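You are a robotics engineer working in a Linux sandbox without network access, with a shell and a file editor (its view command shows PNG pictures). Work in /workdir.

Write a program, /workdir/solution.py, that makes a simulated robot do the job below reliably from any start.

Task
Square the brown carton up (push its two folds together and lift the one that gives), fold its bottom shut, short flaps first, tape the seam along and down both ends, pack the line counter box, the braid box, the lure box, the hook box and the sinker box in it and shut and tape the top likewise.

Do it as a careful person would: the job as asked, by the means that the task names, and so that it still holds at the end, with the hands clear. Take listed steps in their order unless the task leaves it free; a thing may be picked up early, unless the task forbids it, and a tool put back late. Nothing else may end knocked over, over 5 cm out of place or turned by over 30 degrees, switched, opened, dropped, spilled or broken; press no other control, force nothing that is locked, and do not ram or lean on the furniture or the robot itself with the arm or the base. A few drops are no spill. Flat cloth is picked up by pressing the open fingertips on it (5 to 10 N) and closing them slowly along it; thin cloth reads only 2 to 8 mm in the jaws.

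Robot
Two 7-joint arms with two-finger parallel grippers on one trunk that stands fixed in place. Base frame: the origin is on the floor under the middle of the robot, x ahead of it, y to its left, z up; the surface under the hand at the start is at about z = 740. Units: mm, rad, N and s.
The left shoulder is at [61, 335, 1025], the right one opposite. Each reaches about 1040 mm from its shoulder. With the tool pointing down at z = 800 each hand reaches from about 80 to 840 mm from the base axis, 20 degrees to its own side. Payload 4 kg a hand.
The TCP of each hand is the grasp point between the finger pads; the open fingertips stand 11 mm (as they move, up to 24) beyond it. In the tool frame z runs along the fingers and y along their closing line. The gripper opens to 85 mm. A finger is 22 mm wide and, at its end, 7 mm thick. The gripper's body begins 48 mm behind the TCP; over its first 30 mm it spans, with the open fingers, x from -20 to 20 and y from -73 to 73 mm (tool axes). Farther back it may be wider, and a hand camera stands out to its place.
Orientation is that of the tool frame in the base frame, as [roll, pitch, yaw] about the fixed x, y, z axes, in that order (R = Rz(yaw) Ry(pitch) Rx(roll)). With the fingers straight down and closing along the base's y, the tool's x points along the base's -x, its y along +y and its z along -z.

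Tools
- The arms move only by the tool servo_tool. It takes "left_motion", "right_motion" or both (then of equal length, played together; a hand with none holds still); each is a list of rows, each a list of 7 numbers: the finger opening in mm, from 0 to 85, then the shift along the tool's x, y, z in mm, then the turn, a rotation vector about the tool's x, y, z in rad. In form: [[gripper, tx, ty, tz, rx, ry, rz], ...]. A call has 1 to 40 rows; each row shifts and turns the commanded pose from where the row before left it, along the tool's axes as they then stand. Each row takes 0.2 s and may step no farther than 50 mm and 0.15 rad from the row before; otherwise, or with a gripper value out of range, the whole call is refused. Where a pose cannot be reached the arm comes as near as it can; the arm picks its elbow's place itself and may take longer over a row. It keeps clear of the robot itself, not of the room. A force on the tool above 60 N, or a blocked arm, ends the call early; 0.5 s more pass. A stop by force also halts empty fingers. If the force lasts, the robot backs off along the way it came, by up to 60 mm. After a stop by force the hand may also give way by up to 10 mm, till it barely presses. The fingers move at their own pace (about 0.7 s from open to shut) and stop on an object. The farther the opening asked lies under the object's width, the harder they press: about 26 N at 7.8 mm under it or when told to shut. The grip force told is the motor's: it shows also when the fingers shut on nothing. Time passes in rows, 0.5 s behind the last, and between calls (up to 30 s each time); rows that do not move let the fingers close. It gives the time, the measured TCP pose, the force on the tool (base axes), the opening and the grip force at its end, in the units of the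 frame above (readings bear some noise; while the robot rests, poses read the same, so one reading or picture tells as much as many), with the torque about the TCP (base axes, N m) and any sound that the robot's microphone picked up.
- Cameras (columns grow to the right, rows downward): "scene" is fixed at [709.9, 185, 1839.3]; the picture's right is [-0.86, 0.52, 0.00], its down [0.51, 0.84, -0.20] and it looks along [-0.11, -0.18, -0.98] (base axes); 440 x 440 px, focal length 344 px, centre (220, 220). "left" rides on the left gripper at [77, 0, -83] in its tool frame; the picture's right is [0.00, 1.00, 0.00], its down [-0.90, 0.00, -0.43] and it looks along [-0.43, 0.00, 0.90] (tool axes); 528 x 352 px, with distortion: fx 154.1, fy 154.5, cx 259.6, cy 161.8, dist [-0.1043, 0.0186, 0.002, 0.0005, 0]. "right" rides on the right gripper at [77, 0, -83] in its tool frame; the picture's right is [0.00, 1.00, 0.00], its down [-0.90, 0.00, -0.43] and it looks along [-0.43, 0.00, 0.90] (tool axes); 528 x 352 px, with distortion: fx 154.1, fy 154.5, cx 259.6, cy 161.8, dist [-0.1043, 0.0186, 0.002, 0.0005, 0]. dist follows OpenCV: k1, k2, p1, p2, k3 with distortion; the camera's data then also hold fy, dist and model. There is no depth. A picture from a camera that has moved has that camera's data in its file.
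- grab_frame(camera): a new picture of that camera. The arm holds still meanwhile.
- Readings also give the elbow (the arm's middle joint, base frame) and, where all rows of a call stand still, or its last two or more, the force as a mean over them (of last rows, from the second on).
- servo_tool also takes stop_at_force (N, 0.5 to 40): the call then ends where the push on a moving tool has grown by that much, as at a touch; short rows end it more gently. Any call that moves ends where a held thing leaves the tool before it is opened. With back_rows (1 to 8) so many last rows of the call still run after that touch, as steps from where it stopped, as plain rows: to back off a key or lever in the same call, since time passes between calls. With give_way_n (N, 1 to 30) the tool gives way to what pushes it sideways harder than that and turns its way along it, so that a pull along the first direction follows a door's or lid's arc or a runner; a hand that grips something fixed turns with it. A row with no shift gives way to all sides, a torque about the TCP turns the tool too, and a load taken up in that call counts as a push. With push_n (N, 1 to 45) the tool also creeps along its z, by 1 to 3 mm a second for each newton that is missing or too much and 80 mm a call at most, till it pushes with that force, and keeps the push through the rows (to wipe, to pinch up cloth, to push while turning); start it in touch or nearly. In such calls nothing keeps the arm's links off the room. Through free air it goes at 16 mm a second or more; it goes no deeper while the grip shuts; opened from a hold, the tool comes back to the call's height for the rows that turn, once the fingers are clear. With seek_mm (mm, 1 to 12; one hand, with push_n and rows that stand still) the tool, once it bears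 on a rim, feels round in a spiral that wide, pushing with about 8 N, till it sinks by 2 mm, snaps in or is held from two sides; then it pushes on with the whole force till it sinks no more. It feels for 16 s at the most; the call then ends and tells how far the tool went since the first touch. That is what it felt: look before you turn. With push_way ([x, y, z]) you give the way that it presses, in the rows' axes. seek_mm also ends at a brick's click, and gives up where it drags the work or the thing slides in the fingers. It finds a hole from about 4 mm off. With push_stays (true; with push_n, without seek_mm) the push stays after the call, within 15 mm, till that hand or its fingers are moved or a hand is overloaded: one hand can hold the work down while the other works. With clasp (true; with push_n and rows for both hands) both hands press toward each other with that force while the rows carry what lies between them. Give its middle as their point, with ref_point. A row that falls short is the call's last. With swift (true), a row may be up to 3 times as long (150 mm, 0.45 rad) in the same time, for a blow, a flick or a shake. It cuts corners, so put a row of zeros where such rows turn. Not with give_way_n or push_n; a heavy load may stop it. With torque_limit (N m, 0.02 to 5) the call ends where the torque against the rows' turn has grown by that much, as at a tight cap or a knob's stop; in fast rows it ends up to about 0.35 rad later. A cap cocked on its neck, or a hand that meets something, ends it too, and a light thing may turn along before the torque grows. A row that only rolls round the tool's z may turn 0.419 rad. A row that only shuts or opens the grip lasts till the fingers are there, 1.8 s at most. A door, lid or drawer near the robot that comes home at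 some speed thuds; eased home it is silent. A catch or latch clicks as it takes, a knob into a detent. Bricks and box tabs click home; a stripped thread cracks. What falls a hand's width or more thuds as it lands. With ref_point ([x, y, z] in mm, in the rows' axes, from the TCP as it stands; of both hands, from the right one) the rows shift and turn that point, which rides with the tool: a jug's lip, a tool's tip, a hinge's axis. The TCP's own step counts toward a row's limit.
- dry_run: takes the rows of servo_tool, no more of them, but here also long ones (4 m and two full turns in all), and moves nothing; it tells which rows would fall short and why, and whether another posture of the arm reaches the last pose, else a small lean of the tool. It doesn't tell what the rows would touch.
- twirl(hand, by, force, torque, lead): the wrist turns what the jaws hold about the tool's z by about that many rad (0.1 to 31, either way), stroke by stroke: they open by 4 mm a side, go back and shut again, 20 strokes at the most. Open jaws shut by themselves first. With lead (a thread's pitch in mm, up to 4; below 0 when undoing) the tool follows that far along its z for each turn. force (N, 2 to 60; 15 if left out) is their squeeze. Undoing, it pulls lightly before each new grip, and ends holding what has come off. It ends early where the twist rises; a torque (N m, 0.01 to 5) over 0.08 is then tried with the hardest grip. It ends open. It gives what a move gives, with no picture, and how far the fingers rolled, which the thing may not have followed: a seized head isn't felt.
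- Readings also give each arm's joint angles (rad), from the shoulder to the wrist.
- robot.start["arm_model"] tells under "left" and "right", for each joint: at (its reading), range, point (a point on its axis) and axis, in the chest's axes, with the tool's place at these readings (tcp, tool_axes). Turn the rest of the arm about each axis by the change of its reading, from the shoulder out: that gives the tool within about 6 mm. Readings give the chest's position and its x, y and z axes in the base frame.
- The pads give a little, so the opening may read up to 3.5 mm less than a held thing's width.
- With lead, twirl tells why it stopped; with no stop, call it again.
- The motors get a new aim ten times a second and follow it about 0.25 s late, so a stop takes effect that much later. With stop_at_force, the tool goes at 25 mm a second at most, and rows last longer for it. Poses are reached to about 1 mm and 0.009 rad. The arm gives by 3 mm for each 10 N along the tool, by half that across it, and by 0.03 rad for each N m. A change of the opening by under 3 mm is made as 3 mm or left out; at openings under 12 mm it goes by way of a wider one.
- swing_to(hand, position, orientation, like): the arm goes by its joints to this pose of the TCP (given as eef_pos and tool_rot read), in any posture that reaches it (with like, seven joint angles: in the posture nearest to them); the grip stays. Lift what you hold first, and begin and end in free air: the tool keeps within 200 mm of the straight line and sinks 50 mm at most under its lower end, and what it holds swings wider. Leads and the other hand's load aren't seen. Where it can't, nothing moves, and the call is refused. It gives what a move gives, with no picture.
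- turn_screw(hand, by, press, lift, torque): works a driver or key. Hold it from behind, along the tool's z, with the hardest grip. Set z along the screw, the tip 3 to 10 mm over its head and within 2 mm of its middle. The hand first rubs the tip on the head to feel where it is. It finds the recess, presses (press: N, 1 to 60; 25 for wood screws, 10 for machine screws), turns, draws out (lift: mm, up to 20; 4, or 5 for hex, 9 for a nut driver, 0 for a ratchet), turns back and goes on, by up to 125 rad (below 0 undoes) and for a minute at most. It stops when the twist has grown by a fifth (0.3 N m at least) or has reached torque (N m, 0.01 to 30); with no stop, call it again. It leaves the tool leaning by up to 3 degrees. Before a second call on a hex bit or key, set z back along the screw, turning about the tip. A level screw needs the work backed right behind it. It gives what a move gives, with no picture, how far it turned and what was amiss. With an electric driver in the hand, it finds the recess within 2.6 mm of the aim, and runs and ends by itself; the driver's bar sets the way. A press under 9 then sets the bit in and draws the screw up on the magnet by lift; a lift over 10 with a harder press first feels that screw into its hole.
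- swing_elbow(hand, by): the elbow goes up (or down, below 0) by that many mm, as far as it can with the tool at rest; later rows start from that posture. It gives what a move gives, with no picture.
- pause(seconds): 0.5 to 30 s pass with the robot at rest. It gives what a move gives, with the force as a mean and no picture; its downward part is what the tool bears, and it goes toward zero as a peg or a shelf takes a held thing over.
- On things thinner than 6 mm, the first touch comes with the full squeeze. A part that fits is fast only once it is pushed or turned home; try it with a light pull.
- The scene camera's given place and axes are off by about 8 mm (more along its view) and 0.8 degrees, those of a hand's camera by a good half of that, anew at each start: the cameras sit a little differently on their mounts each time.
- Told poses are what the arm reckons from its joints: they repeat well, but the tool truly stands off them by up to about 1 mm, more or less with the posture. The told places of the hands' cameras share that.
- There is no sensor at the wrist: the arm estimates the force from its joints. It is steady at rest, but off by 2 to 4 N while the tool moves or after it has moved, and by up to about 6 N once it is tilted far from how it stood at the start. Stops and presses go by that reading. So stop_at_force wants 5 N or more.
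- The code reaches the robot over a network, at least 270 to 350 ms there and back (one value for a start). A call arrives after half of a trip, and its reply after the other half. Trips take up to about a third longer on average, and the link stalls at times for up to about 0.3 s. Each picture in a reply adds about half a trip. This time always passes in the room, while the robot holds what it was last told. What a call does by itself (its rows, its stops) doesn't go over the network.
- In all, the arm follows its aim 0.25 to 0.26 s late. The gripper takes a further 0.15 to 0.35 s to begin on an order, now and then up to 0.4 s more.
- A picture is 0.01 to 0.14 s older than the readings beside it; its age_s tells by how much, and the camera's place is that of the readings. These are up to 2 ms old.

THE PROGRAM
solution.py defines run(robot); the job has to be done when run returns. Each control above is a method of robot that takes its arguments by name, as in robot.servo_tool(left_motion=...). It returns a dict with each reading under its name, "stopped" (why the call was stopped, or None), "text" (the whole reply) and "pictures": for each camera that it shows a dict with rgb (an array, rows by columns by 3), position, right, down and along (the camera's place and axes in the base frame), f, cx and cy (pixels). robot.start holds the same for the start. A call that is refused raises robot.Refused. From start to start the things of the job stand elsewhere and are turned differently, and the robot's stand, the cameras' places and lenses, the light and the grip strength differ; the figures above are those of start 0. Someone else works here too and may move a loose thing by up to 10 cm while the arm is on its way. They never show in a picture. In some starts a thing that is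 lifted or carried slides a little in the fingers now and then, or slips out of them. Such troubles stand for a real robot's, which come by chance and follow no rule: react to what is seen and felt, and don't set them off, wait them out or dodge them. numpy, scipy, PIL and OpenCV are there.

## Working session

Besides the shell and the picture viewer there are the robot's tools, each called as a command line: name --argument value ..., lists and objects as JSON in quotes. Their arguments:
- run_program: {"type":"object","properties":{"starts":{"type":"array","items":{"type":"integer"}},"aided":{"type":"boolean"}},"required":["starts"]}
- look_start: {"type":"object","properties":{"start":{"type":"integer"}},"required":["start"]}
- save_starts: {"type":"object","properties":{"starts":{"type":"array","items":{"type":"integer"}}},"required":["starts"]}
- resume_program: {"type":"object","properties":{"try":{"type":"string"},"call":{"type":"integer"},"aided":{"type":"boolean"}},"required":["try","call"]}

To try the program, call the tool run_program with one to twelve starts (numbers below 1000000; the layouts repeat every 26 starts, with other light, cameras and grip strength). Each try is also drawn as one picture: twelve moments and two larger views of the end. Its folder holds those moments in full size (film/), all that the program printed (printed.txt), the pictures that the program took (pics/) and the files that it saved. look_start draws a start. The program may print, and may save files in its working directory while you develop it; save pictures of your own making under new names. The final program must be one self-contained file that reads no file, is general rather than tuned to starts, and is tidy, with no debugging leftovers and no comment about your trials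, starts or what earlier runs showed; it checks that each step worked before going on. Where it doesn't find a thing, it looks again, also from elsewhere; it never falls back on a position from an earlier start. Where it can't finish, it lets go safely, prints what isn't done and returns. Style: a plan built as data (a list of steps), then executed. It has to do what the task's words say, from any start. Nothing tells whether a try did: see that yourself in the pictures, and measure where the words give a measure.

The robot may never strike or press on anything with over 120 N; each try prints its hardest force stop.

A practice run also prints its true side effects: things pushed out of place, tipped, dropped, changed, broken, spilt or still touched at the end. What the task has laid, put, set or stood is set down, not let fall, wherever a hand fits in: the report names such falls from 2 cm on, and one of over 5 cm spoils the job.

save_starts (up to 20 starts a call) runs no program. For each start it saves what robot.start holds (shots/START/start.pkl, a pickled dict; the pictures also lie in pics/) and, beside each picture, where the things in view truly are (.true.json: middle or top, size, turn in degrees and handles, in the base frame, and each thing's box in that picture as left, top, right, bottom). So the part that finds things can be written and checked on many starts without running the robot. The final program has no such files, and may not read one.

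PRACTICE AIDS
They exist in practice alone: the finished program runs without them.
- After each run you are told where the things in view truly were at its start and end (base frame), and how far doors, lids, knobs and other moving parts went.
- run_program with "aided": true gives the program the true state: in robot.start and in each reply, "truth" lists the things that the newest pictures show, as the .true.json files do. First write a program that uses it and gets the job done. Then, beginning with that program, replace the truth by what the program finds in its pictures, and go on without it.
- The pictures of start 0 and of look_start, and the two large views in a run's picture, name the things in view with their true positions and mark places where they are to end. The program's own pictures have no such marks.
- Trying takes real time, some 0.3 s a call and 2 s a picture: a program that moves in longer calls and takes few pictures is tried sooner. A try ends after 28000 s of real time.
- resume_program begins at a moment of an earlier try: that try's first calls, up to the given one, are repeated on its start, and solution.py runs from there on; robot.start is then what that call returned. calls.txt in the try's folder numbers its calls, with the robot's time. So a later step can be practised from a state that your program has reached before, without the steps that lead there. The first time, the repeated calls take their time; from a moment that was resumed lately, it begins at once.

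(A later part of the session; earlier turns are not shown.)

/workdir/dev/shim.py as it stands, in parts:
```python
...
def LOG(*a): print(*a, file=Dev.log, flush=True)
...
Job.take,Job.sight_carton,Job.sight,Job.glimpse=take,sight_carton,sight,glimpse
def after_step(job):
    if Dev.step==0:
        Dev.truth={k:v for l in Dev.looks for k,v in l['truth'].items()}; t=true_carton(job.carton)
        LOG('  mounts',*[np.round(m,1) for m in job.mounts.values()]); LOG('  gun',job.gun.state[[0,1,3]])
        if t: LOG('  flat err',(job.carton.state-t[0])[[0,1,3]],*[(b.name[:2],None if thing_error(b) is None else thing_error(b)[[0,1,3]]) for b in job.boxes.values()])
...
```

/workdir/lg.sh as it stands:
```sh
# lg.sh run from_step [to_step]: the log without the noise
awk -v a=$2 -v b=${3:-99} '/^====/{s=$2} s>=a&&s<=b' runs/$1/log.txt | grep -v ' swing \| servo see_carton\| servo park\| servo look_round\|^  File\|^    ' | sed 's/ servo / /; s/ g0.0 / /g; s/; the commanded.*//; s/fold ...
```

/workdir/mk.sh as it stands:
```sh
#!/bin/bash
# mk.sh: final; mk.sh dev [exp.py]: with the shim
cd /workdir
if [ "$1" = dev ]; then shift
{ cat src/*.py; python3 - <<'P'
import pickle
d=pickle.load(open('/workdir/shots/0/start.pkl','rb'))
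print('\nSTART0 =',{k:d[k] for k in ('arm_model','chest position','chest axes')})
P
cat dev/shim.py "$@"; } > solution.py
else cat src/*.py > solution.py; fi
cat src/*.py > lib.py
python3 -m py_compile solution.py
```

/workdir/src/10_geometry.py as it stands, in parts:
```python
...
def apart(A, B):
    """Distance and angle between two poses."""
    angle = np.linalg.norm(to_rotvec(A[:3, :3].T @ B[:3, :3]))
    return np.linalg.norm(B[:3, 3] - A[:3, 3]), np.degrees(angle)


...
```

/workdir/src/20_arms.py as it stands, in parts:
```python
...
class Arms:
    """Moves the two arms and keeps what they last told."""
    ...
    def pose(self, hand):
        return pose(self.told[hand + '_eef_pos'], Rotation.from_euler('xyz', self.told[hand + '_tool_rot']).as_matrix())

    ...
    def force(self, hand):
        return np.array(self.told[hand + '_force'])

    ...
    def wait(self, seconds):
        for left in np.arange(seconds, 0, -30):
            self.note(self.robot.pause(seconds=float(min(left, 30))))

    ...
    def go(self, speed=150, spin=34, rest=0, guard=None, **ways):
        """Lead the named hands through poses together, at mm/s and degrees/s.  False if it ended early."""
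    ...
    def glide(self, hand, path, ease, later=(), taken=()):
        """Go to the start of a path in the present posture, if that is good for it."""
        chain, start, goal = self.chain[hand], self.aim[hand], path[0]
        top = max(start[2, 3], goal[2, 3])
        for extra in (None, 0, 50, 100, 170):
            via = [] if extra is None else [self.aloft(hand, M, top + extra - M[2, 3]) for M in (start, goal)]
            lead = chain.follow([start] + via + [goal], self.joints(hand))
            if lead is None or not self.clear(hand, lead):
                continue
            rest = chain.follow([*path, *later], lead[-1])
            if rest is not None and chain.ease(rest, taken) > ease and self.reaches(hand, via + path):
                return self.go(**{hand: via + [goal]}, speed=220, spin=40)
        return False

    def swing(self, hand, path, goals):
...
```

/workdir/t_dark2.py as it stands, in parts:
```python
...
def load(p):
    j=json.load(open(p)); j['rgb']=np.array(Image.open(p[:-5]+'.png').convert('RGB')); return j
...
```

resume_program --try "093_start3137" --call 172 --aided true

```text
start 3137: the program ran to its end; ended at 749 s after 131 calls; force stops 0; side effects: pc gun is still touched; picture: runs/097_start3137/film.png
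truly, at the start (base frame, mm): line counter box middle [660.0, -130.0, 760.0], turned -68.0 degrees; brown carton inside top [626.0, 246.0, 818.0], turned -116.0 degrees; braid box middle [514.0, -137.0, 758.0], turned 130.0 degrees; lure box middle [387.0, -42.0, 754.0], turned 151.0 degrees; hook box middle [493.0, -30.0, 752.0], turned 138.0 degrees; sinker box middle [395.0, 85.0, 754.0], turned 168.0 degrees; brown carton back bottom flap middle [521.0, 131.0, 751.0], turned to 0.0 degrees (shut 90.0, open 0.0); brown carton back wall middle [601.0, 92.0, 751.0], turned to 178.0 degrees (shut 90.0, open 0.0); brown carton front bottom flap middle [586.0, 266.0, 742.0], turned to 0.0 degrees (shut 90.0, open 0.0); brown carton left bottom flap middle [605.0, 295.0, 748.0], turned to 0.0 degrees (shut 90.0, open 0.0); brown carton back top flap middle [681.0, 53.0, 751.0], turned to 0.0 degrees (shut 90.0, open 0.0); brown carton left wall middle [682.0, 258.0, 748.0], turned to 2.0 degrees (shut 90.0, open 0.0); brown carton left top flap middle [758.0, 221.0, 748.0], turned to 0.0 degrees (shut 90.0, open 0.0); brown carton front top flap middle [746.0, 188.0, 742.0], turned to 0.0 degrees (shut 90.0, open 0.0)
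truly, at the end (base frame, mm): brown carton middle [427.0, 107.0, 866.0], turned -66.0 degrees; line counter box middle [660.0, -130.0, 760.0], turned -68.0 degrees; brown carton inside top [497.0, 138.0, 911.0], turned -66.0 degrees; braid box middle [514.0, -137.0, 758.0], turned 130.0 degrees; lure box middle [387.0, -42.0, 754.0], turned 151.0 degrees; hook box middle [493.0, -30.0, 752.0], turned 138.0 degrees; sinker box middle [395.0, 85.0, 754.0], turned 168.0 degrees; red tape gun middle [904.0, 199.0, 1180.0], turned -45.0 degrees; brown carton back bottom flap middle [540.0, 156.0, 940.0], turned to 52.8 degrees (shut 90.0, open 0.0); brown carton back wall middle [567.0, 168.0, 866.0], turned to 90.2 degrees (shut 90.0, open 0.0); brown carton right bottom flap middle [527.0, 70.0, 915.0], turned to 87.3 degrees (shut 90.0, open 0.0)
truly, parts that move: brown carton back bottom flap turns from 90 (shut) to 0 (open) degrees: 0 at the start, 0 to 90.3 on the way, 52.8 at the end; brown carton back wall turns from 90 (shut) to 0 (open) degrees: 178 at the start, 90.2 to 178 on the way, 90.2 at the end; brown carton front bottom flap turns from 90 (shut) to 0 (open) degrees: 0 at the start, 0 to 53.2 on the way, 52.7 at the end; brown carton left bottom flap turns from 90 (shut) to 0 (open) degrees: 0 at the start, 0 to 90 on the way, 87.3 at the end; brown carton back top flap turns from 90 (shut) to 0 (open) degrees: 0 at the start, -9.3 to 2.1 on the way, -1.3 at the end; brown carton left wall turns from 90 (shut) to 0 (open) degrees: 2 at the start, 2 to 89.8 on the way, 89.8 at the end; brown carton left top flap turns from 90 (shut) to 0 (open) degrees: 0 at the start, 0 to 0 on the way, -0 at the end; brown carton front top flap turns from 90 (shut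) to 0 (open) degrees: 0 at the start, 0 to 1.4 on the way, 1.4 at the end
FAILED step -1 NoWay('the left arm finds no way to [ 747.  258.  917.]')
```

```bash
cd /workdir; W=200 bash lg.sh 097_start3137 0 99 | tail -n +10
```

```text
  SEE held #2 tape gun [-1.3 -0.7  2.5 -1.7 -0.  -0.7] 58 32 None
188 479s drop L 772 266 924 F 4 2 20 g22.4  
189 481s drop L 772 265 922 F 0 1 -1 g22.4  STOP 17 stopped in row 2 (left hand): the force on the tool changed 
190 484s let_go L 772 265 922 F 1 1 -1 g85.1  
191 486s drop L 717 291 932 F 3 2 6 g85.1  
193 490s drop L 691 487 955 F 1 -1 -1 g84.8   heard: thud
195 495s drop R 691 -108 957 F -0 2 1  
  SEE tape gun att0 #3  15s a76 64 [ 541.4  435.7  286.3] err [ 4.8  1.1  0.  -1.7  0. ]
  gun truth att 0 fit 1 [539. 440. 769. -72.] {'name': 'red tape gun', 'centre': [584.0, 357.0, 769.0], 'size': [307.0, 125.0, 58.0], 'yaw': -72.0, 'tilt': 0, 'foot_top_z': [740.0, 798.0], 'handles': 
  SEE carton #4  7s a0.64  496 138 114 | 90 87 53 87 52 err [ 0.8  0.1  0. ] | 0 0 -0 -1 -0 tilt 0 
  forced drag spare 3 [-178.  -30.    5.] 46 from [ 541.4  435.7  769.   286.3]
205 527s approach L 503 571 836 F 0 -2 -0 g45.9  
  SEE tape gun #5  0s a67 48 [ 539.8  434.4  287.7] err [ 5.6 -1.   0.  -0.3  0. ]
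208 534s drag_gun_clear L 526 486 769 F 0 0 -0 g45.9  
209 536s drag_gun_clear L 526 486 769 F 0 0 -0 g22.1  
210 542s drag_gun_clear L 597 416 770 F -0 -0 -1 g22.1  
211 545s drag_gun_clear L 597 417 769 F 0 -1 0 g46.5  
212 547s drag_gun_clear L 569 499 838 F 1 -1 -1 g46.5  
  SEE tape gun #6  0s a67 47 [ 613.4  365.1  286.8] err [ 5.7 -1.4  0.  -1.2  0. ]
  --- restore
216 550s approach L 598 421 837 F -1 -0 0 g60.4  
  SEE tape gun #7  0s a66 54 [ 612.9  365.1  286.9] err [ 5.7 -1.8  0.  -1.1  0. ]
219 553s lift_gun L 611 380 803 F -1 1 -0 g60.4  
220 556s lift_gun L 624 339 770 F -1 0 0 g60.4  
221 558s lift_gun L 624 339 770 F -1 0 -1 g26.1  
222 561s lift_gun L 624 339 770 F -0 -0 -1 g59.7  
223 563s lift_gun L 598 421 838 F -0 -2 -1 g59.7  
  SEE tape gun att0 #8  20s a65 57 [ 615.7  364.5  286.2] err [ 5.4 -0.9  0.  -0.8  0. ]
  gun truth att 0 fit 0 [615. 370. 769. -73.] {'name': 'red tape gun', 'centre': [659.0, 286.0, 769.0], 'size': [307.0, 125.0, 58.0], 'yaw': -73.0, 'tilt': 0, 'foot_top_z': [740.0, 798.0], 'handles': 
230 587s approach L 601 420 836 F -0 -1 -2 g59.7  
  SEE tape gun #9  0s a68 51 [ 615.7  364.6  286.1] err [ 5.4 -0.9  0.  -0.9  0. ]
233 590s lift_gun L 614 380 803 F -0 -0 -0 g59.7  
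234 593s lift_gun L 626 338 769 F -1 -0 1 g59.7  
235 596s lift_gun L 626 338 770 F 0 -1 1 g25.7  
236 598s lift_gun L 626 338 770 F 0 -1 -1 g60.4  
237 600s lift_gun L 601 421 837 F 0 -0 -2 g60.4  
  SEE tape gun att0 #10  18s a67 62 [ 618.8  364.8  285.3] err [ 5.2 -0.6  0.  -0.7  0. ]
  gun truth att 0 fit 1 [618. 370. 769. -74.] {'name': 'red tape gun', 'centre': [661.0, 285.0, 769.0], 'size': [307.0, 125.0, 58.0], 'yaw': -74.0, 'tilt': 0, 'foot_top_z': [740.0, 798.0], 'handles': 
244 623s approach L 605 422 838 F -2 -1 -1 g60.4  
  SEE tape gun #11  0s a68 60 [ 618.9  365.   285.2] err [ 5.  -0.5  0.  -0.8  0. ]
247 625s lift_gun L 617 380 803 F -1 -1 -0 g60.4  
248 629s lift_gun L 629 338 770 F -1 1 -1 g60.4  
249 631s lift_gun L 629 338 770 F -1 -1 1 g25.7  
250 634s lift_gun L 629 338 770 F -0 -1 -2 g60.4  
251 635s lift_gun L 606 422 838 F -1 -1 -1 g60.4  
  SEE tape gun att0 #12  17s a69 56 [ 621.7  364.7  284.3] err [ 5.4 -0.6  0.  -0.7  0. ]
  gun truth att 0 fit 0 [621. 370. 769. -75.] {'name': 'red tape gun', 'centre': [662.0, 284.0, 769.0], 'size': [307.0, 125.0, 58.0], 'yaw': -75.0, 'tilt': 0, 'foot_top_z': [740.0, 798.0], 'handles': 
258 657s approach L 609 421 837 F -0 -2 -2 g60.4  
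  SEE tape gun #13  0s a68 60 [ 621.7  364.7  284.3] err [ 5.3 -0.7  0.  -0.7  0. ]
261 660s lift_gun L 620 380 803 F 0 -0 -2 g60.4  
262 663s lift_gun L 631 338 770 F -1 1 0 g60.4  
263 666s lift_gun L 631 338 769 F -0 -0 1 g25.7  
264 668s lift_gun L 631 338 770 F 2 -1 -0 g60.4  
265 670s lift_gun L 609 422 838 F 0 -2 -1 g60.4  
  SEE tape gun att0 #14  16s a67 60 [ 624.8  364.7  283.5] err [ 5.1 -1.5  0.  -0.5  0. ]
  gun truth att 0 fit 1 [625. 370. 769. -76.] {'name': 'red tape gun', 'centre': [664.0, 284.0, 769.0], 'size': [307.0, 125.0, 58.0], 'yaw': -76.0, 'tilt': 0, 'foot_top_z': [740.0, 798.0], 'handles': 
272 691s approach L 613 422 838 F 0 -1 -1 g60.4  
  SEE tape gun #15  0s a66 61 [ 624.7  364.6  283.5] err [ 5.1 -1.5  0.  -0.5  0. ]
275 693s lift_gun L 623 379 803 F 0 -0 -1 g60.4  
276 696s lift_gun L 634 338 770 F -2 0 -0 g60.4  
277 699s lift_gun L 634 338 770 F -1 -0 1 g25.1  
  SEE held #16 tape gun [ 0.1  0.2  5.8 -1.9 -0.7 -0.8] 73 40 None
279 706s lift_gun L 609 434 920 F -0 -2 -6 g25.1  
281 709s lay_gun_down L 876 225 922 F 0 0 -5 g25.1  
  SEE held #17 tape gun [ 1.2 -0.4  6.1 -2.6 -0.6 -1.1] 65 45 None
283 714s lay_gun_down L 945 158 771 F 0 2 -5 g25.1  
284 716s lay_gun_down L 950 155 769 F 0 1 -4 g25.1  
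285 719s let_go L 950 156 772 F 0 2 -0 g60.1  
286 721s lay_gun_down L 887 215 840 F 1 2 -2 g60.1  
  SEE tape gun #18  0s a68 60 [929.4 173.9 -44.6] err [ 5.3 -1.9  0.  -0.6  0. ]
==== 50 drop (820, 190, 805, -40, -22, 270)
292 728s approach L 889 214 842 F 2 1 -2 g60.1  
  SEE tape gun #19  0s a66 59 [929.4 174.4 -44.7] err [ 4.9 -1.6  0.  -0.7  0. ]
295 731s lift_gun L 920 184 808 F -1 0 -3 g60.1  
296 733s lift_gun L 951 152 773 F 0 2 -0 g60.1  
297 736s lift_gun L 951 153 774 F 2 1 -1 g22.1  
  SEE held #20 tape gun [-2.5 -0.4  1.3 -1.8 -0.1 -0.5] 73 53 None
299 742s lift_gun L 879 224 924 F -1 -0 -6 g22.1  
301 745s take_gun L 879 223 1054 F 1 1 -6 g22.1  
303 749s take_gun L 850 227 1185 F 0 0 -6 g22.1  
Traceback (most recent call last):
<run_path>.NoWay: the left arm finds no way to [ 747.  258.  917.]
```

View /workdir/runs/097_start3137/film.png

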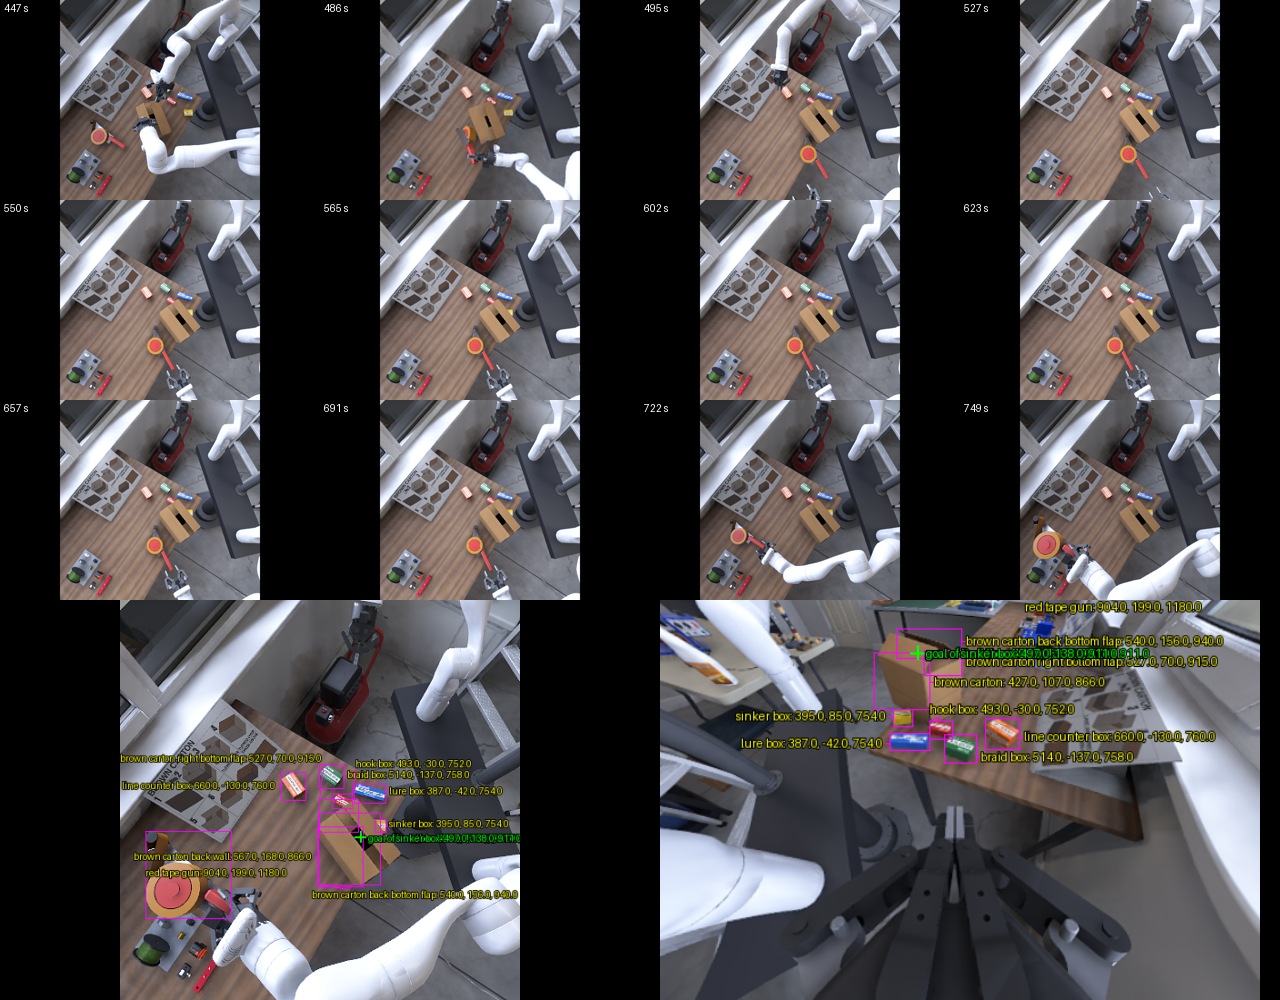

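```bash
cd /workdir && cat drift.py; grep -h "STOP" runs/093_start{3129,3137,1053}/log.txt | sed 's/ q\[[^]]*\]//g' | cut -c1-190
```

```text
import sys,glob,json,numpy as np
from scipy.spatial.transform import Rotation as R
for d in sorted(glob.glob('runs/079_*')+glob.glob('runs/080_*')) if len(sys.argv)<2 else sorted(glob.glob(f'runs/{sys.argv[1]}_*')):
    out=[]
    for p in sorted(glob.glob(d+'/pics/*right.json'),key=lambda p:int(p.split('/')[-1].split('_')[0])):
        j=json.load(open(p)); e=np.array(j['position'])-(360,-450,1130)
        if np.abs(e).max()<25:
            t=tuple(np.round(e).astype(int).tolist())
            if not out or np.abs(np.array(out[-1][1])-t).max()>1: out.append((p.split('/')[-1][:3],t))
    print(d[5:],*out)
58 124s servo overbend R 455 88 894 F 2 0 3 g54.9  STOP 19 stopped in row 10 (right hand): the held thing left the tool
376 810s servo take_box L 347 -24 847 F -1 -1 2 g33.1  STOP 5 stopped in row 5 (left hand): the held thing left the tool; 
542 1187s servo lay_gun_down L 851 270 970 F -2 -1 3 g0.0  STOP 21 stopped in row 20 (left hand): the held thing left the tool; heard: thud
87 176s servo overbend R 586 62 898 F -1 -1 1 g55.1  STOP 19 stopped in row 8 (right hand): the held thing left the tool;
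444 928s servo set_box_in L 547 -82 1023 F 1 -1 -1 g40.3  STOP 21 stopped in row 10 (left hand): the held thing left the tool; heard: thud
```

```bash
cd /workdir && cat src/80_pack.py
```

```text
# ---------------------------------------------------------------- packing

FLOOR = TABLE + 8
SPARE_SLOTS = [(x, side) for x in (60, -60, 0, -15, 15, 70, -70, -35, 35) for side in (1, -1)]


def over_the_flaps(M):
    """The hand's pose raised till what it holds clears the carton's open flaps."""
    return raised(M, ON_BOTTOM + 180 - M[2, 3])


def box_grasp(box, lean, facing, off=0):
    """The hand's pose on a box, from above and closing across it."""
    height = box.size[2] / 2
    return pose((off, 0, max(height + 3, 34 - height)), frame(vec(sin(lean), 0, -cos(lean)), facing * X))


def room_to_take(job, box, M):
    points = apply(M, hand_points(box.size[1] + 16))
    return min(distances(points, job.things(box) + job.room()).min(), distances(points, job.carton.bulk()).min() - 8)


def slot_pose(job, box, x, y, tilt):
    """A tilted box in the carton with its lowest edge just over the floor, or over the box that lies there."""
    W = job.carton.middle()
    below = first_hit(apply(W, (x, y, 100)), -Z[None], job.contents())[0]
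    base = max(100 - below, FLOOR - ON_BOTTOM)
    return W @ pose((x, y, base + 3 + box.size[1] / 2 * abs(sin(tilt))), turn(X, tilt)) @ pose((0, 0, box.size[2] / 2))


def laid_flat(box, goal):
    """Where a box comes to lie that is let go at a goal."""
    lowest = outline([(goal, box.size / 2)], 2)[:, 2].min()
    return upright(*goal[:2, 3], lowest - 3 + box.size[2] / 2, yaw_of(goal))


def under_the_flaps(job, box, goal):
    """Whether a box at this goal leaves the flaps room to be folded."""
    laid = [(laid_flat(box, goal), box.size / 2)]
    return outline(laid, 2)[:, 2].max() < ON_BOTTOM + 30 + 12 * (box.attitude == 2) and \
        min(farthest_fold(job, side, laid) for side in (1, -1)) > 108


def ways_in(job, box, x, side):
    """Marks, grasps and goals with which a box goes into a slot.

    The hand is nearly as wide as the carton, so it has to tilt to bring the box near the long wall on that side.
    """
    inside, ways = job.carton.shaft() + job.contents(), []
    for tilt in (15, 11, 7, 3):
        goals = [slot_pose(job, box, x, side * (y + 1.3 * tilt), side * tilt) for y in range(0, 15, 2)]
        goals = [goal for goal in goals if under_the_flaps(job, box, goal)]
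        holds = itertools.product(range(-20, 21, 5), (1, -1), {0, -12 * np.sign(round(x / 60))})
        for lean, facing, off in holds if goals else ():
            grasp = box_grasp(box, lean, facing, off)
            shape = np.vstack([apply(grasp, hand_points(box.size[1] + 7)), outline([(pose(3 * Z), box.size / 2)], 9)])
            rooms = distances(np.vstack([apply(M, shape) for M in goals]), inside).reshape(len(goals), -1).min(axis=1)
            if rooms.max() > 0:
                ways.append((3 * min(rooms.max(), 5) + tilt - abs(lean) / 10 - abs(off) / 6, grasp, goals[rooms.argmax()]))
    return ways


def packing_way(job, box, ways):
    """The best of these ways in for which a hand can take the box, or None: hand, the box's turn, grasp and goal."""
    chains, whole = job.arms.chain, []
    for (mark, grasp, goal), turned in itertools.product(ways, (0, 180)):
        taken = box.place() @ upright(0, 0, 0, turned) @ grasp
        free = room_to_take(job, box, taken)
        path = [raised(taken, 90), taken, raised(taken, 90), over_the_flaps(goal @ grasp), goal @ grasp]
        for hand in HANDS:
            reach = chains[hand].spare_reach(*path)
            if free > -6 and reach > 0:
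                whole.append((mark + 2 * min(free, 8) + min(reach, 30) / 3, path, (hand, turned, grasp, goal)))
    whole.sort(key=lambda way: -way[0])
    possible = []
    for _, path, way in whole[:20]:
        chain = chains[way[0]]
        for _, q in chain.postures(path, job.arms.joints(way[0])):
            possible.append((chain.joint_room(chain.follow(path, q)), way))
            if possible[-1][0] > 0.15:
                return way
    return max(possible, key=lambda way: way[0])[1] if possible else None


def take_box(job, box, hand, turned, grasp, later):
    """Take a box off the table; False if it was not where it had been seen or the jaws did not get it."""
    arms, width = job.arms, box.size[1]
    taken = box.place() @ upright(0, 0, 0, turned) @ grasp
    job.park(OTHER[hand])
    arms.opening[hand] = width + 16
    if job.approach(hand, box, [raised(taken, 90), taken, raised(taken, 90)], later) > 10 or box.size[1] != width:
        return False
    taken = box.place() @ upright(0, 0, 0, turned) @ grasp
    if arms.go(**{hand: [raised(taken, 60), taken]}, speed=25, rest=1, guard=12):
        arms.grip(**{hand: width - 4})
        if abs(arms.width(hand) - width + 0.5) < 2:
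            box.put(arms.pose(hand) @ inverse(grasp))
            job.pick(hand, box)
            arms.move(**{hand: raised(taken, 90)}, speed=100)
            return True
        arms.grip(**{hand: width + 16})
    arms.move(**{hand: raised(taken, 90)})
    return False


def hand_over(job, box):
    """Set a box that neither hand can bring to its slot down in a free place that both reach."""
    arms, here = job.arms, box.place()

    def room(hand, M):
        return min(room_to_take(job, box, M), arms.chain[hand].spare_reach(M, raised(M, 90)) / 2, 25)

    hand, grasp = max(((hand, box_grasp(box, lean, facing)) for hand in HANDS for lean in (0, -20, 20) for facing in (1, -1)),
                      key=lambda way: room(way[0], here @ way[1]))
    spots = [upright(*(a + b) / 2, here[2, 3], yaw_of(here) + turned) for turned in (0, -45, 45, 90)
             for a, b in itertools.combinations_with_replacement(job.box_places, 2)]
    spot = max(spots, key=lambda M: min(room(hand, M @ grasp), room(OTHER[hand], M @ box_grasp(box, 0, 1))))
    if take_box(job, box, hand, 0, grasp, [raised(spot @ grasp, 90), spot @ grasp]):
        arms.travel(hand, [raised(spot @ grasp, 90), spot @ grasp])
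        arms.go(**{hand: raised(spot @ grasp, 1)}, speed=25, rest=1, guard=12)
        job.let_go(hand, box.size[1] + 16, spot)
        arms.move(**{hand: raised(arms.aim[hand], 90)})


def set_box_in(job, box, hand, goal):
    """Carry the held box over the carton, lower it into its slot and let go."""
    arms, slot = job.arms, inverse(job.carton.middle()) @ goal
    planned = goal @ inverse(job.grasp[hand])
    arms.travel(hand, [over_the_flaps(planned), planned])
    for aside in (0, 4, -4, 0):
        job.see_carton()
        goal = job.carton.middle() @ pose(aside * Y) @ slot
        slid = apply(inverse(job.grasp[hand]), job.present_grasp(hand)[:3, 3])
        planned = goal @ pose(-slid * (np.abs(slid) > 6)) @ inverse(job.grasp[hand])
        arms.move(**{hand: [over_the_flaps(planned), raised(planned, 70)]}, speed=80)
        arms.go(**{hand: planned}, speed=25, rest=1, guard=12)
        if arms.pose(hand)[2, 3] < planned[2, 3] + 12:
            break
        arms.move(**{hand: over_the_flaps(planned)}, speed=80)
    else:
        raise Trouble('the %s does not go down into the carton' % box.name)
    job.let_go(hand, box.size[1] + 7, laid_flat(box, goal))
    arms.move(**{hand: over_the_flaps(arms.aim[hand])}, speed=100)


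def view_inside(job, hand):
    """A hand's view into the carton, brightened as much as the shade on its floor calls for."""
    plain, = job.take(hand)
    floor = apply(job.carton.middle(), [(x, y, -44) for x in range(-90, 91, 15) for y in range(-60, 61, 15)])
    shade = np.percentile(sample(plain.rgb, plain.pixels(floor)).max(axis=-1), 25)
    return job.take(hand, gain=80 / np.clip(shade, 18, 32))[0]


def see_inside(job, box, hand):
    """Fit a box in the carton to what a hand's camera sees from above; False if it is not seen there."""
    job.see_carton()
    views, W, first, attitude = [view_inside(job, hand)], job.carton.middle(), box.state.copy(), box.attitude
    others = job.carton.blocks() + job.contents(box)

    def fit(span, step, turns):
        search(box, views, span, step, turns, others)
        refine([box], views, others)
        inside = (np.abs(apply(inverse(W), box.place()[:3, 3])[:2]) < (100, 65)).all()
        own_colour = agreement(box, views, others, white=False)[1] > 0.03
        return np.array(agreement(box, views, others)) * (inside and own_colour)

    if box.fallen:
        box.state[:2] = W[:2, 3]
        bases = {FLOOR, *(round(M[2, 3] + half[2]) for M, half in job.contents(box))}
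        edges, colour = best_attitude(box, lambda: fit(102, 6, range(0, 180, 10)), bases)
    else:
        edges, colour = fit(21, 3, range(-12, 13, 4))
    if edges + colour > 0.55 and edges > 0.3 and colour > 0.1:
        box.fallen = False
        return True
    box.lie(attitude, FLOOR)
    box.state = first
    return False


def sweep(job, box):
    """Push a box in the carton against the far wall, to make room for the next row.

    The shut fingers go down beside it and open.  The hand's other side then bears on the carton, which stays put.
    """
    arms = job.arms
    for attempt in range(TRIES):
        corners = apply(inverse(job.carton.middle()), outline(box.blocks(), 2))
        x, side = np.clip(corners[:, 0].mean(), -42, 42), corners[:, 1].max()
        if side < -17 or side > 25:
            return
        R, y = frame(-Z, -np.sign(x) * X), max(side + 16 + 4 * attempt, 6)
        beside = hand_at(vec(x, y, -22), turn(X, (y - 6) / 1.8) @ R, (0, 0, 24))
        way = [pose((x, 0, 172), turn(X, -20) @ R), pose((x, 0, 90), turn(X, -4) @ R), raised(beside, 35), beside,
               hand_at(vec(x, 6, -22), R, (0, 0, 24))]
        hand = max(HANDS, key=lambda hand: arms.chain[hand].spare_reach(*job.carton.middle() @ way))
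        job.park(OTHER[hand])
        arms.opening[hand] = 0
        arms.travel(hand, list(job.carton.middle() @ way))
        job.see_carton()
        way = list(job.carton.middle() @ way)
        arms.move(**{hand: way[:3]}, speed=80)
        if arms.go(**{hand: way[3:]}, speed=25, guard=12):
            for opening in (14, 28, 42, 0):
                arms.grip(**{hand: opening})
            box.put(pose((-23 - side) * job.carton.middle()[:3, 1]) @ box.place())
        arms.move(**{hand: way[2::-1]}, speed=100)
        see_inside(job, box, hand)


def look_in(job, box):
    """Look for a box in the carton from straight above: where it was put, else anywhere and lying anyhow."""
    arms, W = job.arms, job.carton.middle()
    eyes = {hand: W @ camera_at(vec(-20 * SIDE[hand], 0, 300), vec(0, 0, -40), -SIDE[hand] * X) for hand in HANDS}
    hand = max(HANDS, key=lambda hand: arms.chain[hand].spare_reach(eyes[hand]))
    job.park(OTHER[hand])
    arms.opening[hand] = 85
    arms.travel(hand, [eyes[hand]])
    if not box.fallen and see_inside(job, box, hand):
        return True
    box.fallen = True
    return see_inside(job, box, hand)


def fell_in(job, box, hand):
    """After a box has slipped out of a hand: whether it has fallen into the carton."""
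    job.let_go(hand, box.size[1] + 7, job.under(hand, TABLE + box.size[2] / 2))
    box.fallen = True
    job.arms.go(**{hand: over_the_flaps(job.arms.aim[hand])}, speed=100)
    job.see_carton(hands=HANDS)
    return not job.sight(box, job.take()) and look_in(job, box)


def pack(job, name, slot):
    """Pack a box in its slot, or if that is not free in another one."""
    box, handed_over = job.boxes[name], False
    slots = [(slot[0] + shift, slot[1]) for shift in (0, 6, -6, 12, -12)] + SPARE_SLOTS
    for _ in range(3 * TRIES):
        if box in job.packed:
            return sweep(job, box) if slot[1] < 0 else None
        job.see_carton()
        job.see(box, HANDS)
        free = list(itertools.islice(filter(None, (ways_in(job, box, *slot) for slot in slots)), None if handed_over else 2))
        if not free:
            for other in job.packed:
                other.fallen = True
                look_in(job, other)
            raise Trouble('no place in the carton is free')
        way = next(filter(None, (packing_way(job, box, ways) for ways in free)), None)
        try:
            if way is None:
                handed_over = True
                hand_over(job, box)
                continue
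            hand, turned, grasp, goal = way
            if take_box(job, box, hand, turned, grasp, [over_the_flaps(goal @ grasp), goal @ grasp]):
                set_box_in(job, box, hand, goal)
                job.packed.append(box)
                if not see_inside(job, box, hand) and not look_in(job, box):
                    print('The %s was set down in the carton, but does not show there.' % name)
        except Lost:
            if fell_in(job, box, *job.held):
                job.packed.append(box)
    raise Trouble('the %s cannot be packed' % name)


def clear_hands(job):
    job.arms.grip(left=85, right=85)
    for hand in HANDS:
        job.park(hand)
```

```bash
cd /workdir && python - <<'E'
p='src/20_arms.py'; s=open(p).read()
s=s.replace("""                return self.go(**{hand: via + [goal]}, speed=220, spin=40)
        return False
""","""                return self.go(**{hand: via + [goal]}, speed=220, spin=40) and self.true_up(hand)
        return False

    def true_up(self, hand):
        \"\"\"Rows only give steps, so after a stop they may stray.  Make up for that while the hand is free and at rest.\"\"\"
        goal = self.aim[hand]
        if apart(self.pose(hand), goal)[0] < 3.5 or np.linalg.norm(self.force(hand)) > 9:
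            return True
        self.wait(0.5)
        self.aim[hand] = pose(self.pose(hand)[:3, 3], goal[:3, :3])
        return self.go(**{hand: goal})
""")
open(p,'w').write(s)
p='dev/shim.py'; s=open(p).read()
s=s.replace("def after_step(job):","""_true_up=Arms.true_up
def true_up(s,hand):
    d,a=apart(s.pose(hand),s.aim[hand]); g=s.aim[hand]; r=_true_up(s,hand)
    LOG('    OFF %s %.1f %.2f load %d -> %.1f'%(hand,d,a,bool(s.load[hand]),apart(s.pose(hand),g)[0])); return r
Arms.true_up=true_up
def after_step(job):""")
open(p,'w').write(s)
E
grep -n "def apart" -A4 src/10_geometry.py; ./mk.sh dev
```

```text
106:def apart(A, B):
107-    """Distance and angle between two poses."""
108-    angle = np.linalg.norm(to_rotvec(A[:3, :3].T @ B[:3, :3]))
109-    return np.linalg.norm(B[:3, 3] - A[:3, 3]), np.degrees(angle)
110-
```

run_program --starts '[4161,4163,4165,4167]' --aided true

```text
start 4161: the program ran to its end; ended at 1155 s after 557 calls; force stops 0; side effects: none; picture: runs/098_start4161/film.png
truly, at the start (base frame, mm): line counter box middle [602.0, -210.0, 760.0], turned -167.0 degrees; brown carton inside top [676.0, 161.0, 818.0], turned -149.0 degrees; braid box middle [501.0, -163.0, 758.0], turned 88.0 degrees; lure box middle [448.0, -89.0, 754.0], turned -140.0 degrees; hook box middle [378.0, -70.0, 752.0], turned -138.0 degrees; sinker box middle [344.0, 2.0, 754.0], turned -31.0 degrees; brown carton back bottom flap middle [525.0, 121.0, 751.0], turned to 0.0 degrees (shut 90.0, open 0.0); brown carton back wall middle [571.0, 45.0, 751.0], turned to 178.0 degrees (shut 90.0, open 0.0); brown carton back top flap middle [617.0, -31.0, 751.0], turned to 0.0 degrees (shut 90.0, open 0.0); brown carton front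 bottom flap middle [653.0, 199.0, 742.0], turned to 0.0 degrees (shut 90.0, open 0.0); brown carton left bottom flap middle [685.0, 214.0, 748.0], turned to 0.0 degrees (shut 90.0, open 0.0); brown carton left wall middle [729.0, 141.0, 748.0], turned to 2.0 degrees (shut 90.0, open 0.0)
truly, at the end (base frame, mm): brown carton middle [707.0, 103.0, 792.0], turned -86.0 degrees
truly, parts that move: brown carton back bottom flap turns from 90 (shut) to 0 (open) degrees: 0 at the start, -2.6 to 90.3 on the way, 90 at the end; brown carton back wall turns from 90 (shut) to 0 (open) degrees: 178 at the start, 45 to 178 on the way, 92.5 at the end; brown carton back top flap turns from 90 (shut) to 0 (open) degrees: 0 at the start, -3.8 to 90.3 on the way, 90.3 at the end; brown carton front bottom flap turns from 90 (shut) to 0 (open) degrees: 0 at the start, 0 to 90.3 on the way, 90 at the end; brown carton left bottom flap turns from 90 (shut) to 0 (open) degrees: 0 at the start, 0 to 131 on the way, 89.7 at the end; brown carton left wall turns from 90 (shut) to 0 (open) degrees: 2 at the start, 2 to 135 on the way, 87.5 at the end; brown carton left top flap turns from 90 (shut) to 0 (open) degrees: 0 at the start, 0 to 128.8 on the way, 90 at the end; brown carton front top flap turns from 90 (shut) to 0 (open) degrees: 0 at the start, 0 to 90.3 on the way, 90.2 at the end
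done 18

start 4163: the program ran to its end; ended at 1216 s after 562 calls; force stops 0; side effects: none; picture: runs/098_start4163/film.png
truly, at the start (base frame, mm): line counter box middle [485.0, -221.0, 760.0], turned -37.0 degrees; brown carton inside top [535.0, 264.0, 818.0], turned -135.0 degrees; braid box middle [423.0, -109.0, 758.0], turned -115.0 degrees; lure box middle [678.0, -30.0, 754.0], turned -95.0 degrees; hook box middle [344.0, -64.0, 752.0], turned -113.0 degrees; sinker box middle [293.0, 20.0, 754.0], turned -136.0 degrees; brown carton left bottom flap middle [532.0, 317.0, 748.0], turned to 0.0 degrees (shut 90.0, open 0.0); brown carton front bottom flap middle [504.0, 295.0, 742.0], turned to 0.0 degrees (shut 90.0, open 0.0); brown carton left wall middle [592.0, 257.0, 748.0], turned to 2.0 degrees (shut 90.0, open 0.0); brown carton back top flap middle [523.0, 63.0, 751.0], turned to 0.0 degrees (shut 90.0, open 0.0); brown carton back bottom flap middle [398.0, 189.0, 751.0], turned to 0.0 degrees (shut 90.0, open 0.0); brown carton back wall middle [460.0, 126.0, 751.0], turned to 178.0 degrees (shut 90.0, open 0.0); brown carton left top flap middle [651.0, 196.0, 748.0], turned to 0.0 degrees (shut 90.0, open 0.0); brown carton front top flap middle [629.0, 169.0, 742.0], turned to 0.0 degrees (shut 90.0, open 0.0)
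truly, at the end (base frame, mm): brown carton middle [599.0, 101.0, 792.0], turned -87.0 degrees; brown carton left wall middle [516.0, 205.0, 792.0], turned to 87.5 degrees (shut 90.0, open 0.0); brown carton left top flap middle [520.0, 167.0, 839.0], turned to 90.0 degrees (shut 90.0, open 0.0)
truly, parts that move: brown carton left bottom flap turns from 90 (shut) to 0 (open) degrees: 0 at the start, 0 to 133.5 on the way, 89.7 at the end; brown carton front bottom flap turns from 90 (shut) to 0 (open) degrees: 0 at the start, 0 to 90.8 on the way, 90 at the end; brown carton left wall turns from 90 (shut) to 0 (open) degrees: 2 at the start, 2 to 135 on the way, 87.5 at the end; brown carton back top flap turns from 90 (shut) to 0 (open) degrees: 0 at the start, -3.6 to 90.6 on the way, 90.1 at the end; brown carton back bottom flap turns from 90 (shut) to 0 (open) degrees: 0 at the start, -2.3 to 90.3 on the way, 90 at the end; brown carton back wall turns from 90 (shut) to 0 (open) degrees: 178 at the start, 45 to 178 on the way, 92.5 at the end; brown carton left top flap turns from 90 (shut) to 0 (open) degrees: 0 at the start, 0 to 127.7 on the way, 90 at the end; brown carton front top flap turns from 90 (shut) to 0 (open) degrees: 0 at the start, -1.2 to 90.3 on the way, 90.3 at the end
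done 18

start 4165: the program ran to its end; ended at 1227 s after 599 calls; force stops 0; side effects: none; picture: runs/098_start4165/film.png
truly, at the start (base frame, mm): line counter box middle [491.0, -165.0, 760.0], turned -22.0 degrees; brown carton inside top [608.0, 260.0, 818.0], turned -117.0 degrees; braid box middle [612.0, -109.0, 758.0], turned -58.0 degrees; lure box middle [459.0, -55.0, 754.0], turned -132.0 degrees; hook box middle [386.0, -27.0, 752.0], turned -150.0 degrees; sinker box middle [311.0, 44.0, 754.0], turned -143.0 degrees; brown carton left bottom flap middle [588.0, 310.0, 748.0], turned to 0.0 degrees (shut 90.0, open 0.0); brown carton front bottom flap middle [568.0, 281.0, 742.0], turned to 0.0 degrees (shut 90.0, open 0.0); brown carton back bottom flap middle [499.0, 148.0, 751.0], turned to 0.0 degrees (shut 90.0, open 0.0); brown carton left wall middle [663.0, 271.0, 748.0], turned to 2.0 degrees (shut 90.0, open 0.0); brown carton back wall middle [578.0, 107.0, 751.0], turned to 178.0 degrees (shut 90.0, open 0.0); brown carton back top flap middle [657.0, 66.0, 751.0], turned to 0.0 degrees (shut 90.0, open 0.0)
truly, at the end (base frame, mm): brown carton middle [702.0, 153.0, 792.0], turned -78.0 degrees; brown carton left wall middle [604.0, 243.0, 792.0], turned to 87.5 degrees (shut 90.0, open 0.0); brown carton left top flap middle [614.0, 206.0, 839.0], turned to 90.0 degrees (shut 90.0, open 0.0)
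truly, parts that move: brown carton left bottom flap turns from 90 (shut) to 0 (open) degrees: 0 at the start, 0 to 132.2 on the way, 89.7 at the end; brown carton front bottom flap turns from 90 (shut) to 0 (open) degrees: 0 at the start, 0 to 90.3 on the way, 90 at the end; brown carton back bottom flap turns from 90 (shut) to 0 (open) degrees: 0 at the start, -2.5 to 90.3 on the way, 90 at the end; brown carton left wall turns from 90 (shut) to 0 (open) degrees: 2 at the start, 2 to 135 on the way, 87.5 at the end; brown carton back wall turns from 90 (shut) to 0 (open) degrees: 178 at the start, 45 to 178 on the way, 92.5 at the end; brown carton back top flap turns from 90 (shut) to 0 (open) degrees: 0 at the start, -1.8 to 90.3 on the way, 90.2 at the end; brown carton left top flap turns from 90 (shut) to 0 (open) degrees: 0 at the start, 0 to 126.1 on the way, 90 at the end; brown carton front top flap turns from 90 (shut) to 0 (open) degrees: 0 at the start, -0.3 to 90.3 on the way, 90.3 at the end
done 18

start 4167: the program ran to its end; ended at 1320 s after 596 calls; force stops 0; side effects: none; picture: runs/098_start4167/film.png
truly, at the start (base frame, mm): line counter box middle [595.0, -283.0, 760.0], turned -123.0 degrees; brown carton inside top [690.0, 159.0, 818.0], turned -135.0 degrees; braid box middle [571.0, -156.0, 758.0], turned -125.0 degrees; lure box middle [685.0, -199.0, 754.0], turned 129.0 degrees; hook box middle [470.0, -115.0, 752.0], turned 41.0 degrees; sinker box middle [358.0, -51.0, 754.0], turned -26.0 degrees; brown carton back bottom flap middle [552.0, 84.0, 751.0], turned to 0.0 degrees (shut 90.0, open 0.0); brown carton front bottom flap middle [658.0, 190.0, 742.0], turned to 0.0 degrees (shut 90.0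, open 0.0); brown carton left bottom flap middle [686.0, 212.0, 748.0], turned to 0.0 degrees (shut 90.0, open 0.0); brown carton back top flap middle [678.0, -42.0, 751.0], turned to 0.0 degrees (shut 90.0, open 0.0); brown carton back wall middle [615.0, 21.0, 751.0], turned to 178.0 degrees (shut 90.0, open 0.0); brown carton left wall middle [746.0, 152.0, 748.0], turned to 2.0 degrees (shut 90.0, open 0.0); brown carton front top flap middle [784.0, 64.0, 742.0], turned to 0.0 degrees (shut 90.0, open 0.0); brown carton left top flap middle [806.0, 92.0, 748.0], turned to 0.0 degrees (shut 90.0, open 0.0)
truly, at the end (base frame, mm): brown carton middle [699.0, 72.0, 792.0], turned -93.0 degrees
truly, parts that move: brown carton back bottom flap turns from 90 (shut) to 0 (open) degrees: 0 at the start, -2.6 to 90.3 on the way, 90 at the end; brown carton front bottom flap turns from 90 (shut) to 0 (open) degrees: 0 at the start, 0 to 90.3 on the way, 90 at the end; brown carton left bottom flap turns from 90 (shut) to 0 (open) degrees: 0 at the start, 0 to 135 on the way, 89.7 at the end; brown carton back top flap turns from 90 (shut) to 0 (open) degrees: 0 at the start, -3.4 to 90.6 on the way, 90.2 at the end; brown carton back wall turns from 90 (shut) to 0 (open) degrees: 178 at the start, 45 to 178 on the way, 92.5 at the end; brown carton left wall turns from 90 (shut) to 0 (open) degrees: 2 at the start, 2 to 135 on the way, 87.5 at the end; brown carton front top flap turns from 90 (shut) to 0 (open) degrees: 0 at the start, 0 to 90.3 on the way, 90.3 at the end; brown carton left top flap turns from 90 (shut) to 0 (open) degrees: 0 at the start, 0 to 130.8 on the way, 90 at the end
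done 18
```

```bash
cd /workdir; python - <<'E'
import glob,re,numpy as np
for f in sorted(glob.glob('runs/098_*/log.txt')):
    L=open(f).read().split('\n'); v=[]
    for i,l in enumerate(L):
        m=re.match(r'\s+OFF (\w+) ([\d.]+) ([\d.]+) load (\d) -> ([\d.]+)',l)
        if m:
            v.append([float(x) for x in m.groups()[1:]])
            if v[-1][0]>2.8: print(f[5:18],i,l,'|',re.sub(r' q\[.*?\]','',L[i-1])[:70])
    v=np.array(v); print(f,len(v),np.percentile(v[:,0],[50,90,100]),np.percentile(v[:,1],[50,90,100]))
E
grep -h "STOP\|TROUBLE\|BAD\|FAIL" runs/098_*/log.txt | sed 's/ q\[[^]]*\]//g' | cut -c1-170
```

```text
098_start4161 377     OFF left 3.4 0.12 load 0 -> 3.4 | 504 1048s servo approach L 886 151 840 F 1 -0 1 g60.8  
098_start4161 420     OFF left 3.2 0.22 load 0 -> 3.2 | 555 1152s servo park L 369 516 1016 F 0 -1 1 g85.1  
runs/098_start4161/log.txt 69 [0.8 2.4 3.4] [0.24 0.39 0.63]
098_start4163 338     OFF left 3.1 0.25 load 0 -> 3.1 | 451 920s servo bring_both L 517 255 919 F -1 -1 1 g0.0  
098_start4163 350     OFF left 3.0 0.33 load 0 -> 3.0 | 469 974s servo fold_long_flaps L 568 107 946 F -0 0 -0 g85.3  
runs/098_start4163/log.txt 63 [0.9  2.06 3.1 ] [0.23 0.38 0.65]
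098_start4165 176     OFF left 4.5 0.32 load 1 -> 0.4 | 222 517s servo true_up L 871 240 924 F -0 -1 -4 g22.0  
098_start4165 401     OFF left 3.4 0.28 load 0 -> 3.4 | 531 1098s servo see_carton L 496 426 1008 F 0 -1 -0 g0.0  
runs/098_start4165/log.txt 68 [0.85 1.7  4.5 ] [0.275 0.42  0.57 ]
098_start4167 39     OFF left 3.0 0.59 load 0 -> 3.0 | 46 94s servo approach L 876 222 832 F 1 0 -0 g60.8  
098_start4167 380     OFF left 2.9 0.20 load 0 -> 2.9 | 504 1081s servo fold_long_flaps L 716 67 964 F 1 -2 2 g0.0  
runs/098_start4167/log.txt 71 [0.9 1.9 3. ] [0.25 0.42 0.62]
75 144s servo overbend R 515 47 896 F -3 -1 1 g55.7  STOP 19 stopped in row 9 (right hand): the held thing left the tool;
  SEE carton #31  0s a0.48  618 83 94 | 88 76 89 81 88 err [ 0.5  0.2 -0.4] | 1 -14 -2 -9 -2 tilt 0 BAD
  SEE carton #33  0s a0.50  618 83 94 | 88 77 87 75 88 err [ 0.4  0.1 -0.4] | 1 -13 -3 -15 -3 tilt 0 BAD
59 133s servo overbend R 437 103 888 F 1 -2 3 g55.6  STOP 19 stopped in row 12 (right hand): the held thing left the tool
  SEE carton #20  2s a0.58  519 101 96 | 88 79 87 85 92 err [-0.6  0.6  0.2] | 0 -11 2 -5 2 tilt 0 BAD
  SEE carton #24  0s a0.57  518 102 96 | 87 79 85 86 92 err [ 0.8  1.4  0.2] | -1 -11 0 -4 2 tilt 0 BAD
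  SEE carton #26  0s a0.41  520 104 96 | 87 79 87 85 89 err [-0.3  0.7  0.4] | -1 -11 -4 -5 -1 tilt 0 BAD
  SEE carton #29  0s a0.46  520 103 97 | 87 75 89 82 85 err [ 0.6 -0.1  0.1] | -1 -15 -2 -8 -5 tilt 0 BAD
  SEE carton #31  0s a0.48  520 103 97 | 87 78 89 75 88 err [ 0.6 -0.4 -0.1] | -0 -12 -1 -15 -3 tilt 0 BAD
89 156s servo overbend R 567 66 897 F -1 -0 3 g55.1  STOP 19 stopped in row 8 (right hand): the held thing left the tool;
  SEE carton #30  0s a0.42  624 121 104 | 87 79 85 86 91 err [-1.   0.2  0.2] | -0 -11 -5 -4 1 tilt 0 BAD
  SEE carton #33  0s a0.47  622 119 105 | 88 72 87 83 88 err [ 0. -0. -0.] | 0 -18 -3 -7 -2 tilt 0 BAD
  SEE carton #35  0s a0.50  622 119 105 | 87 66 88 81 89 err [-0.4 -0.1 -0.1] | -0 -24 -2 -9 -1 tilt 0 BAD
87 170s servo overbend R 592 -1 889 F 0 -3 2 g55.2  STOP 19 stopped in row 12 (right hand): the held thing left the tool
  SEE carton #24  2s a0.57  636 95 99 | 88 81 87 80 91 err [-1.6  1.3  0.1] | 1 -9 2 -10 1 tilt 0 BAD
  SEE carton #28  0s a0.54  636 96 99 | 87 80 85 80 92 err [ 0.1  1.7  0. ] | -0 -10 0 -10 1 tilt 0 BAD
  SEE carton #33  0s a0.46  636 95 100 | 87 78 88 81 88 err [-1.3  0.2 -0.4] | -0 -12 -3 -9 -2 tilt 0 BAD
  SEE carton #35  0s a0.48  636 95 100 | 88 79 86 74 89 err [-1.3  0.7 -0.7] | 0 -11 -4 -16 -1 tilt 0 BAD
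  SEE carton #109  0s a0.44  623 71 87 | 93 84 87 77 88 err [-0.9 -0.2 -0.4] | 0 -6 -3 -13 -2 tilt 0 BAD
```

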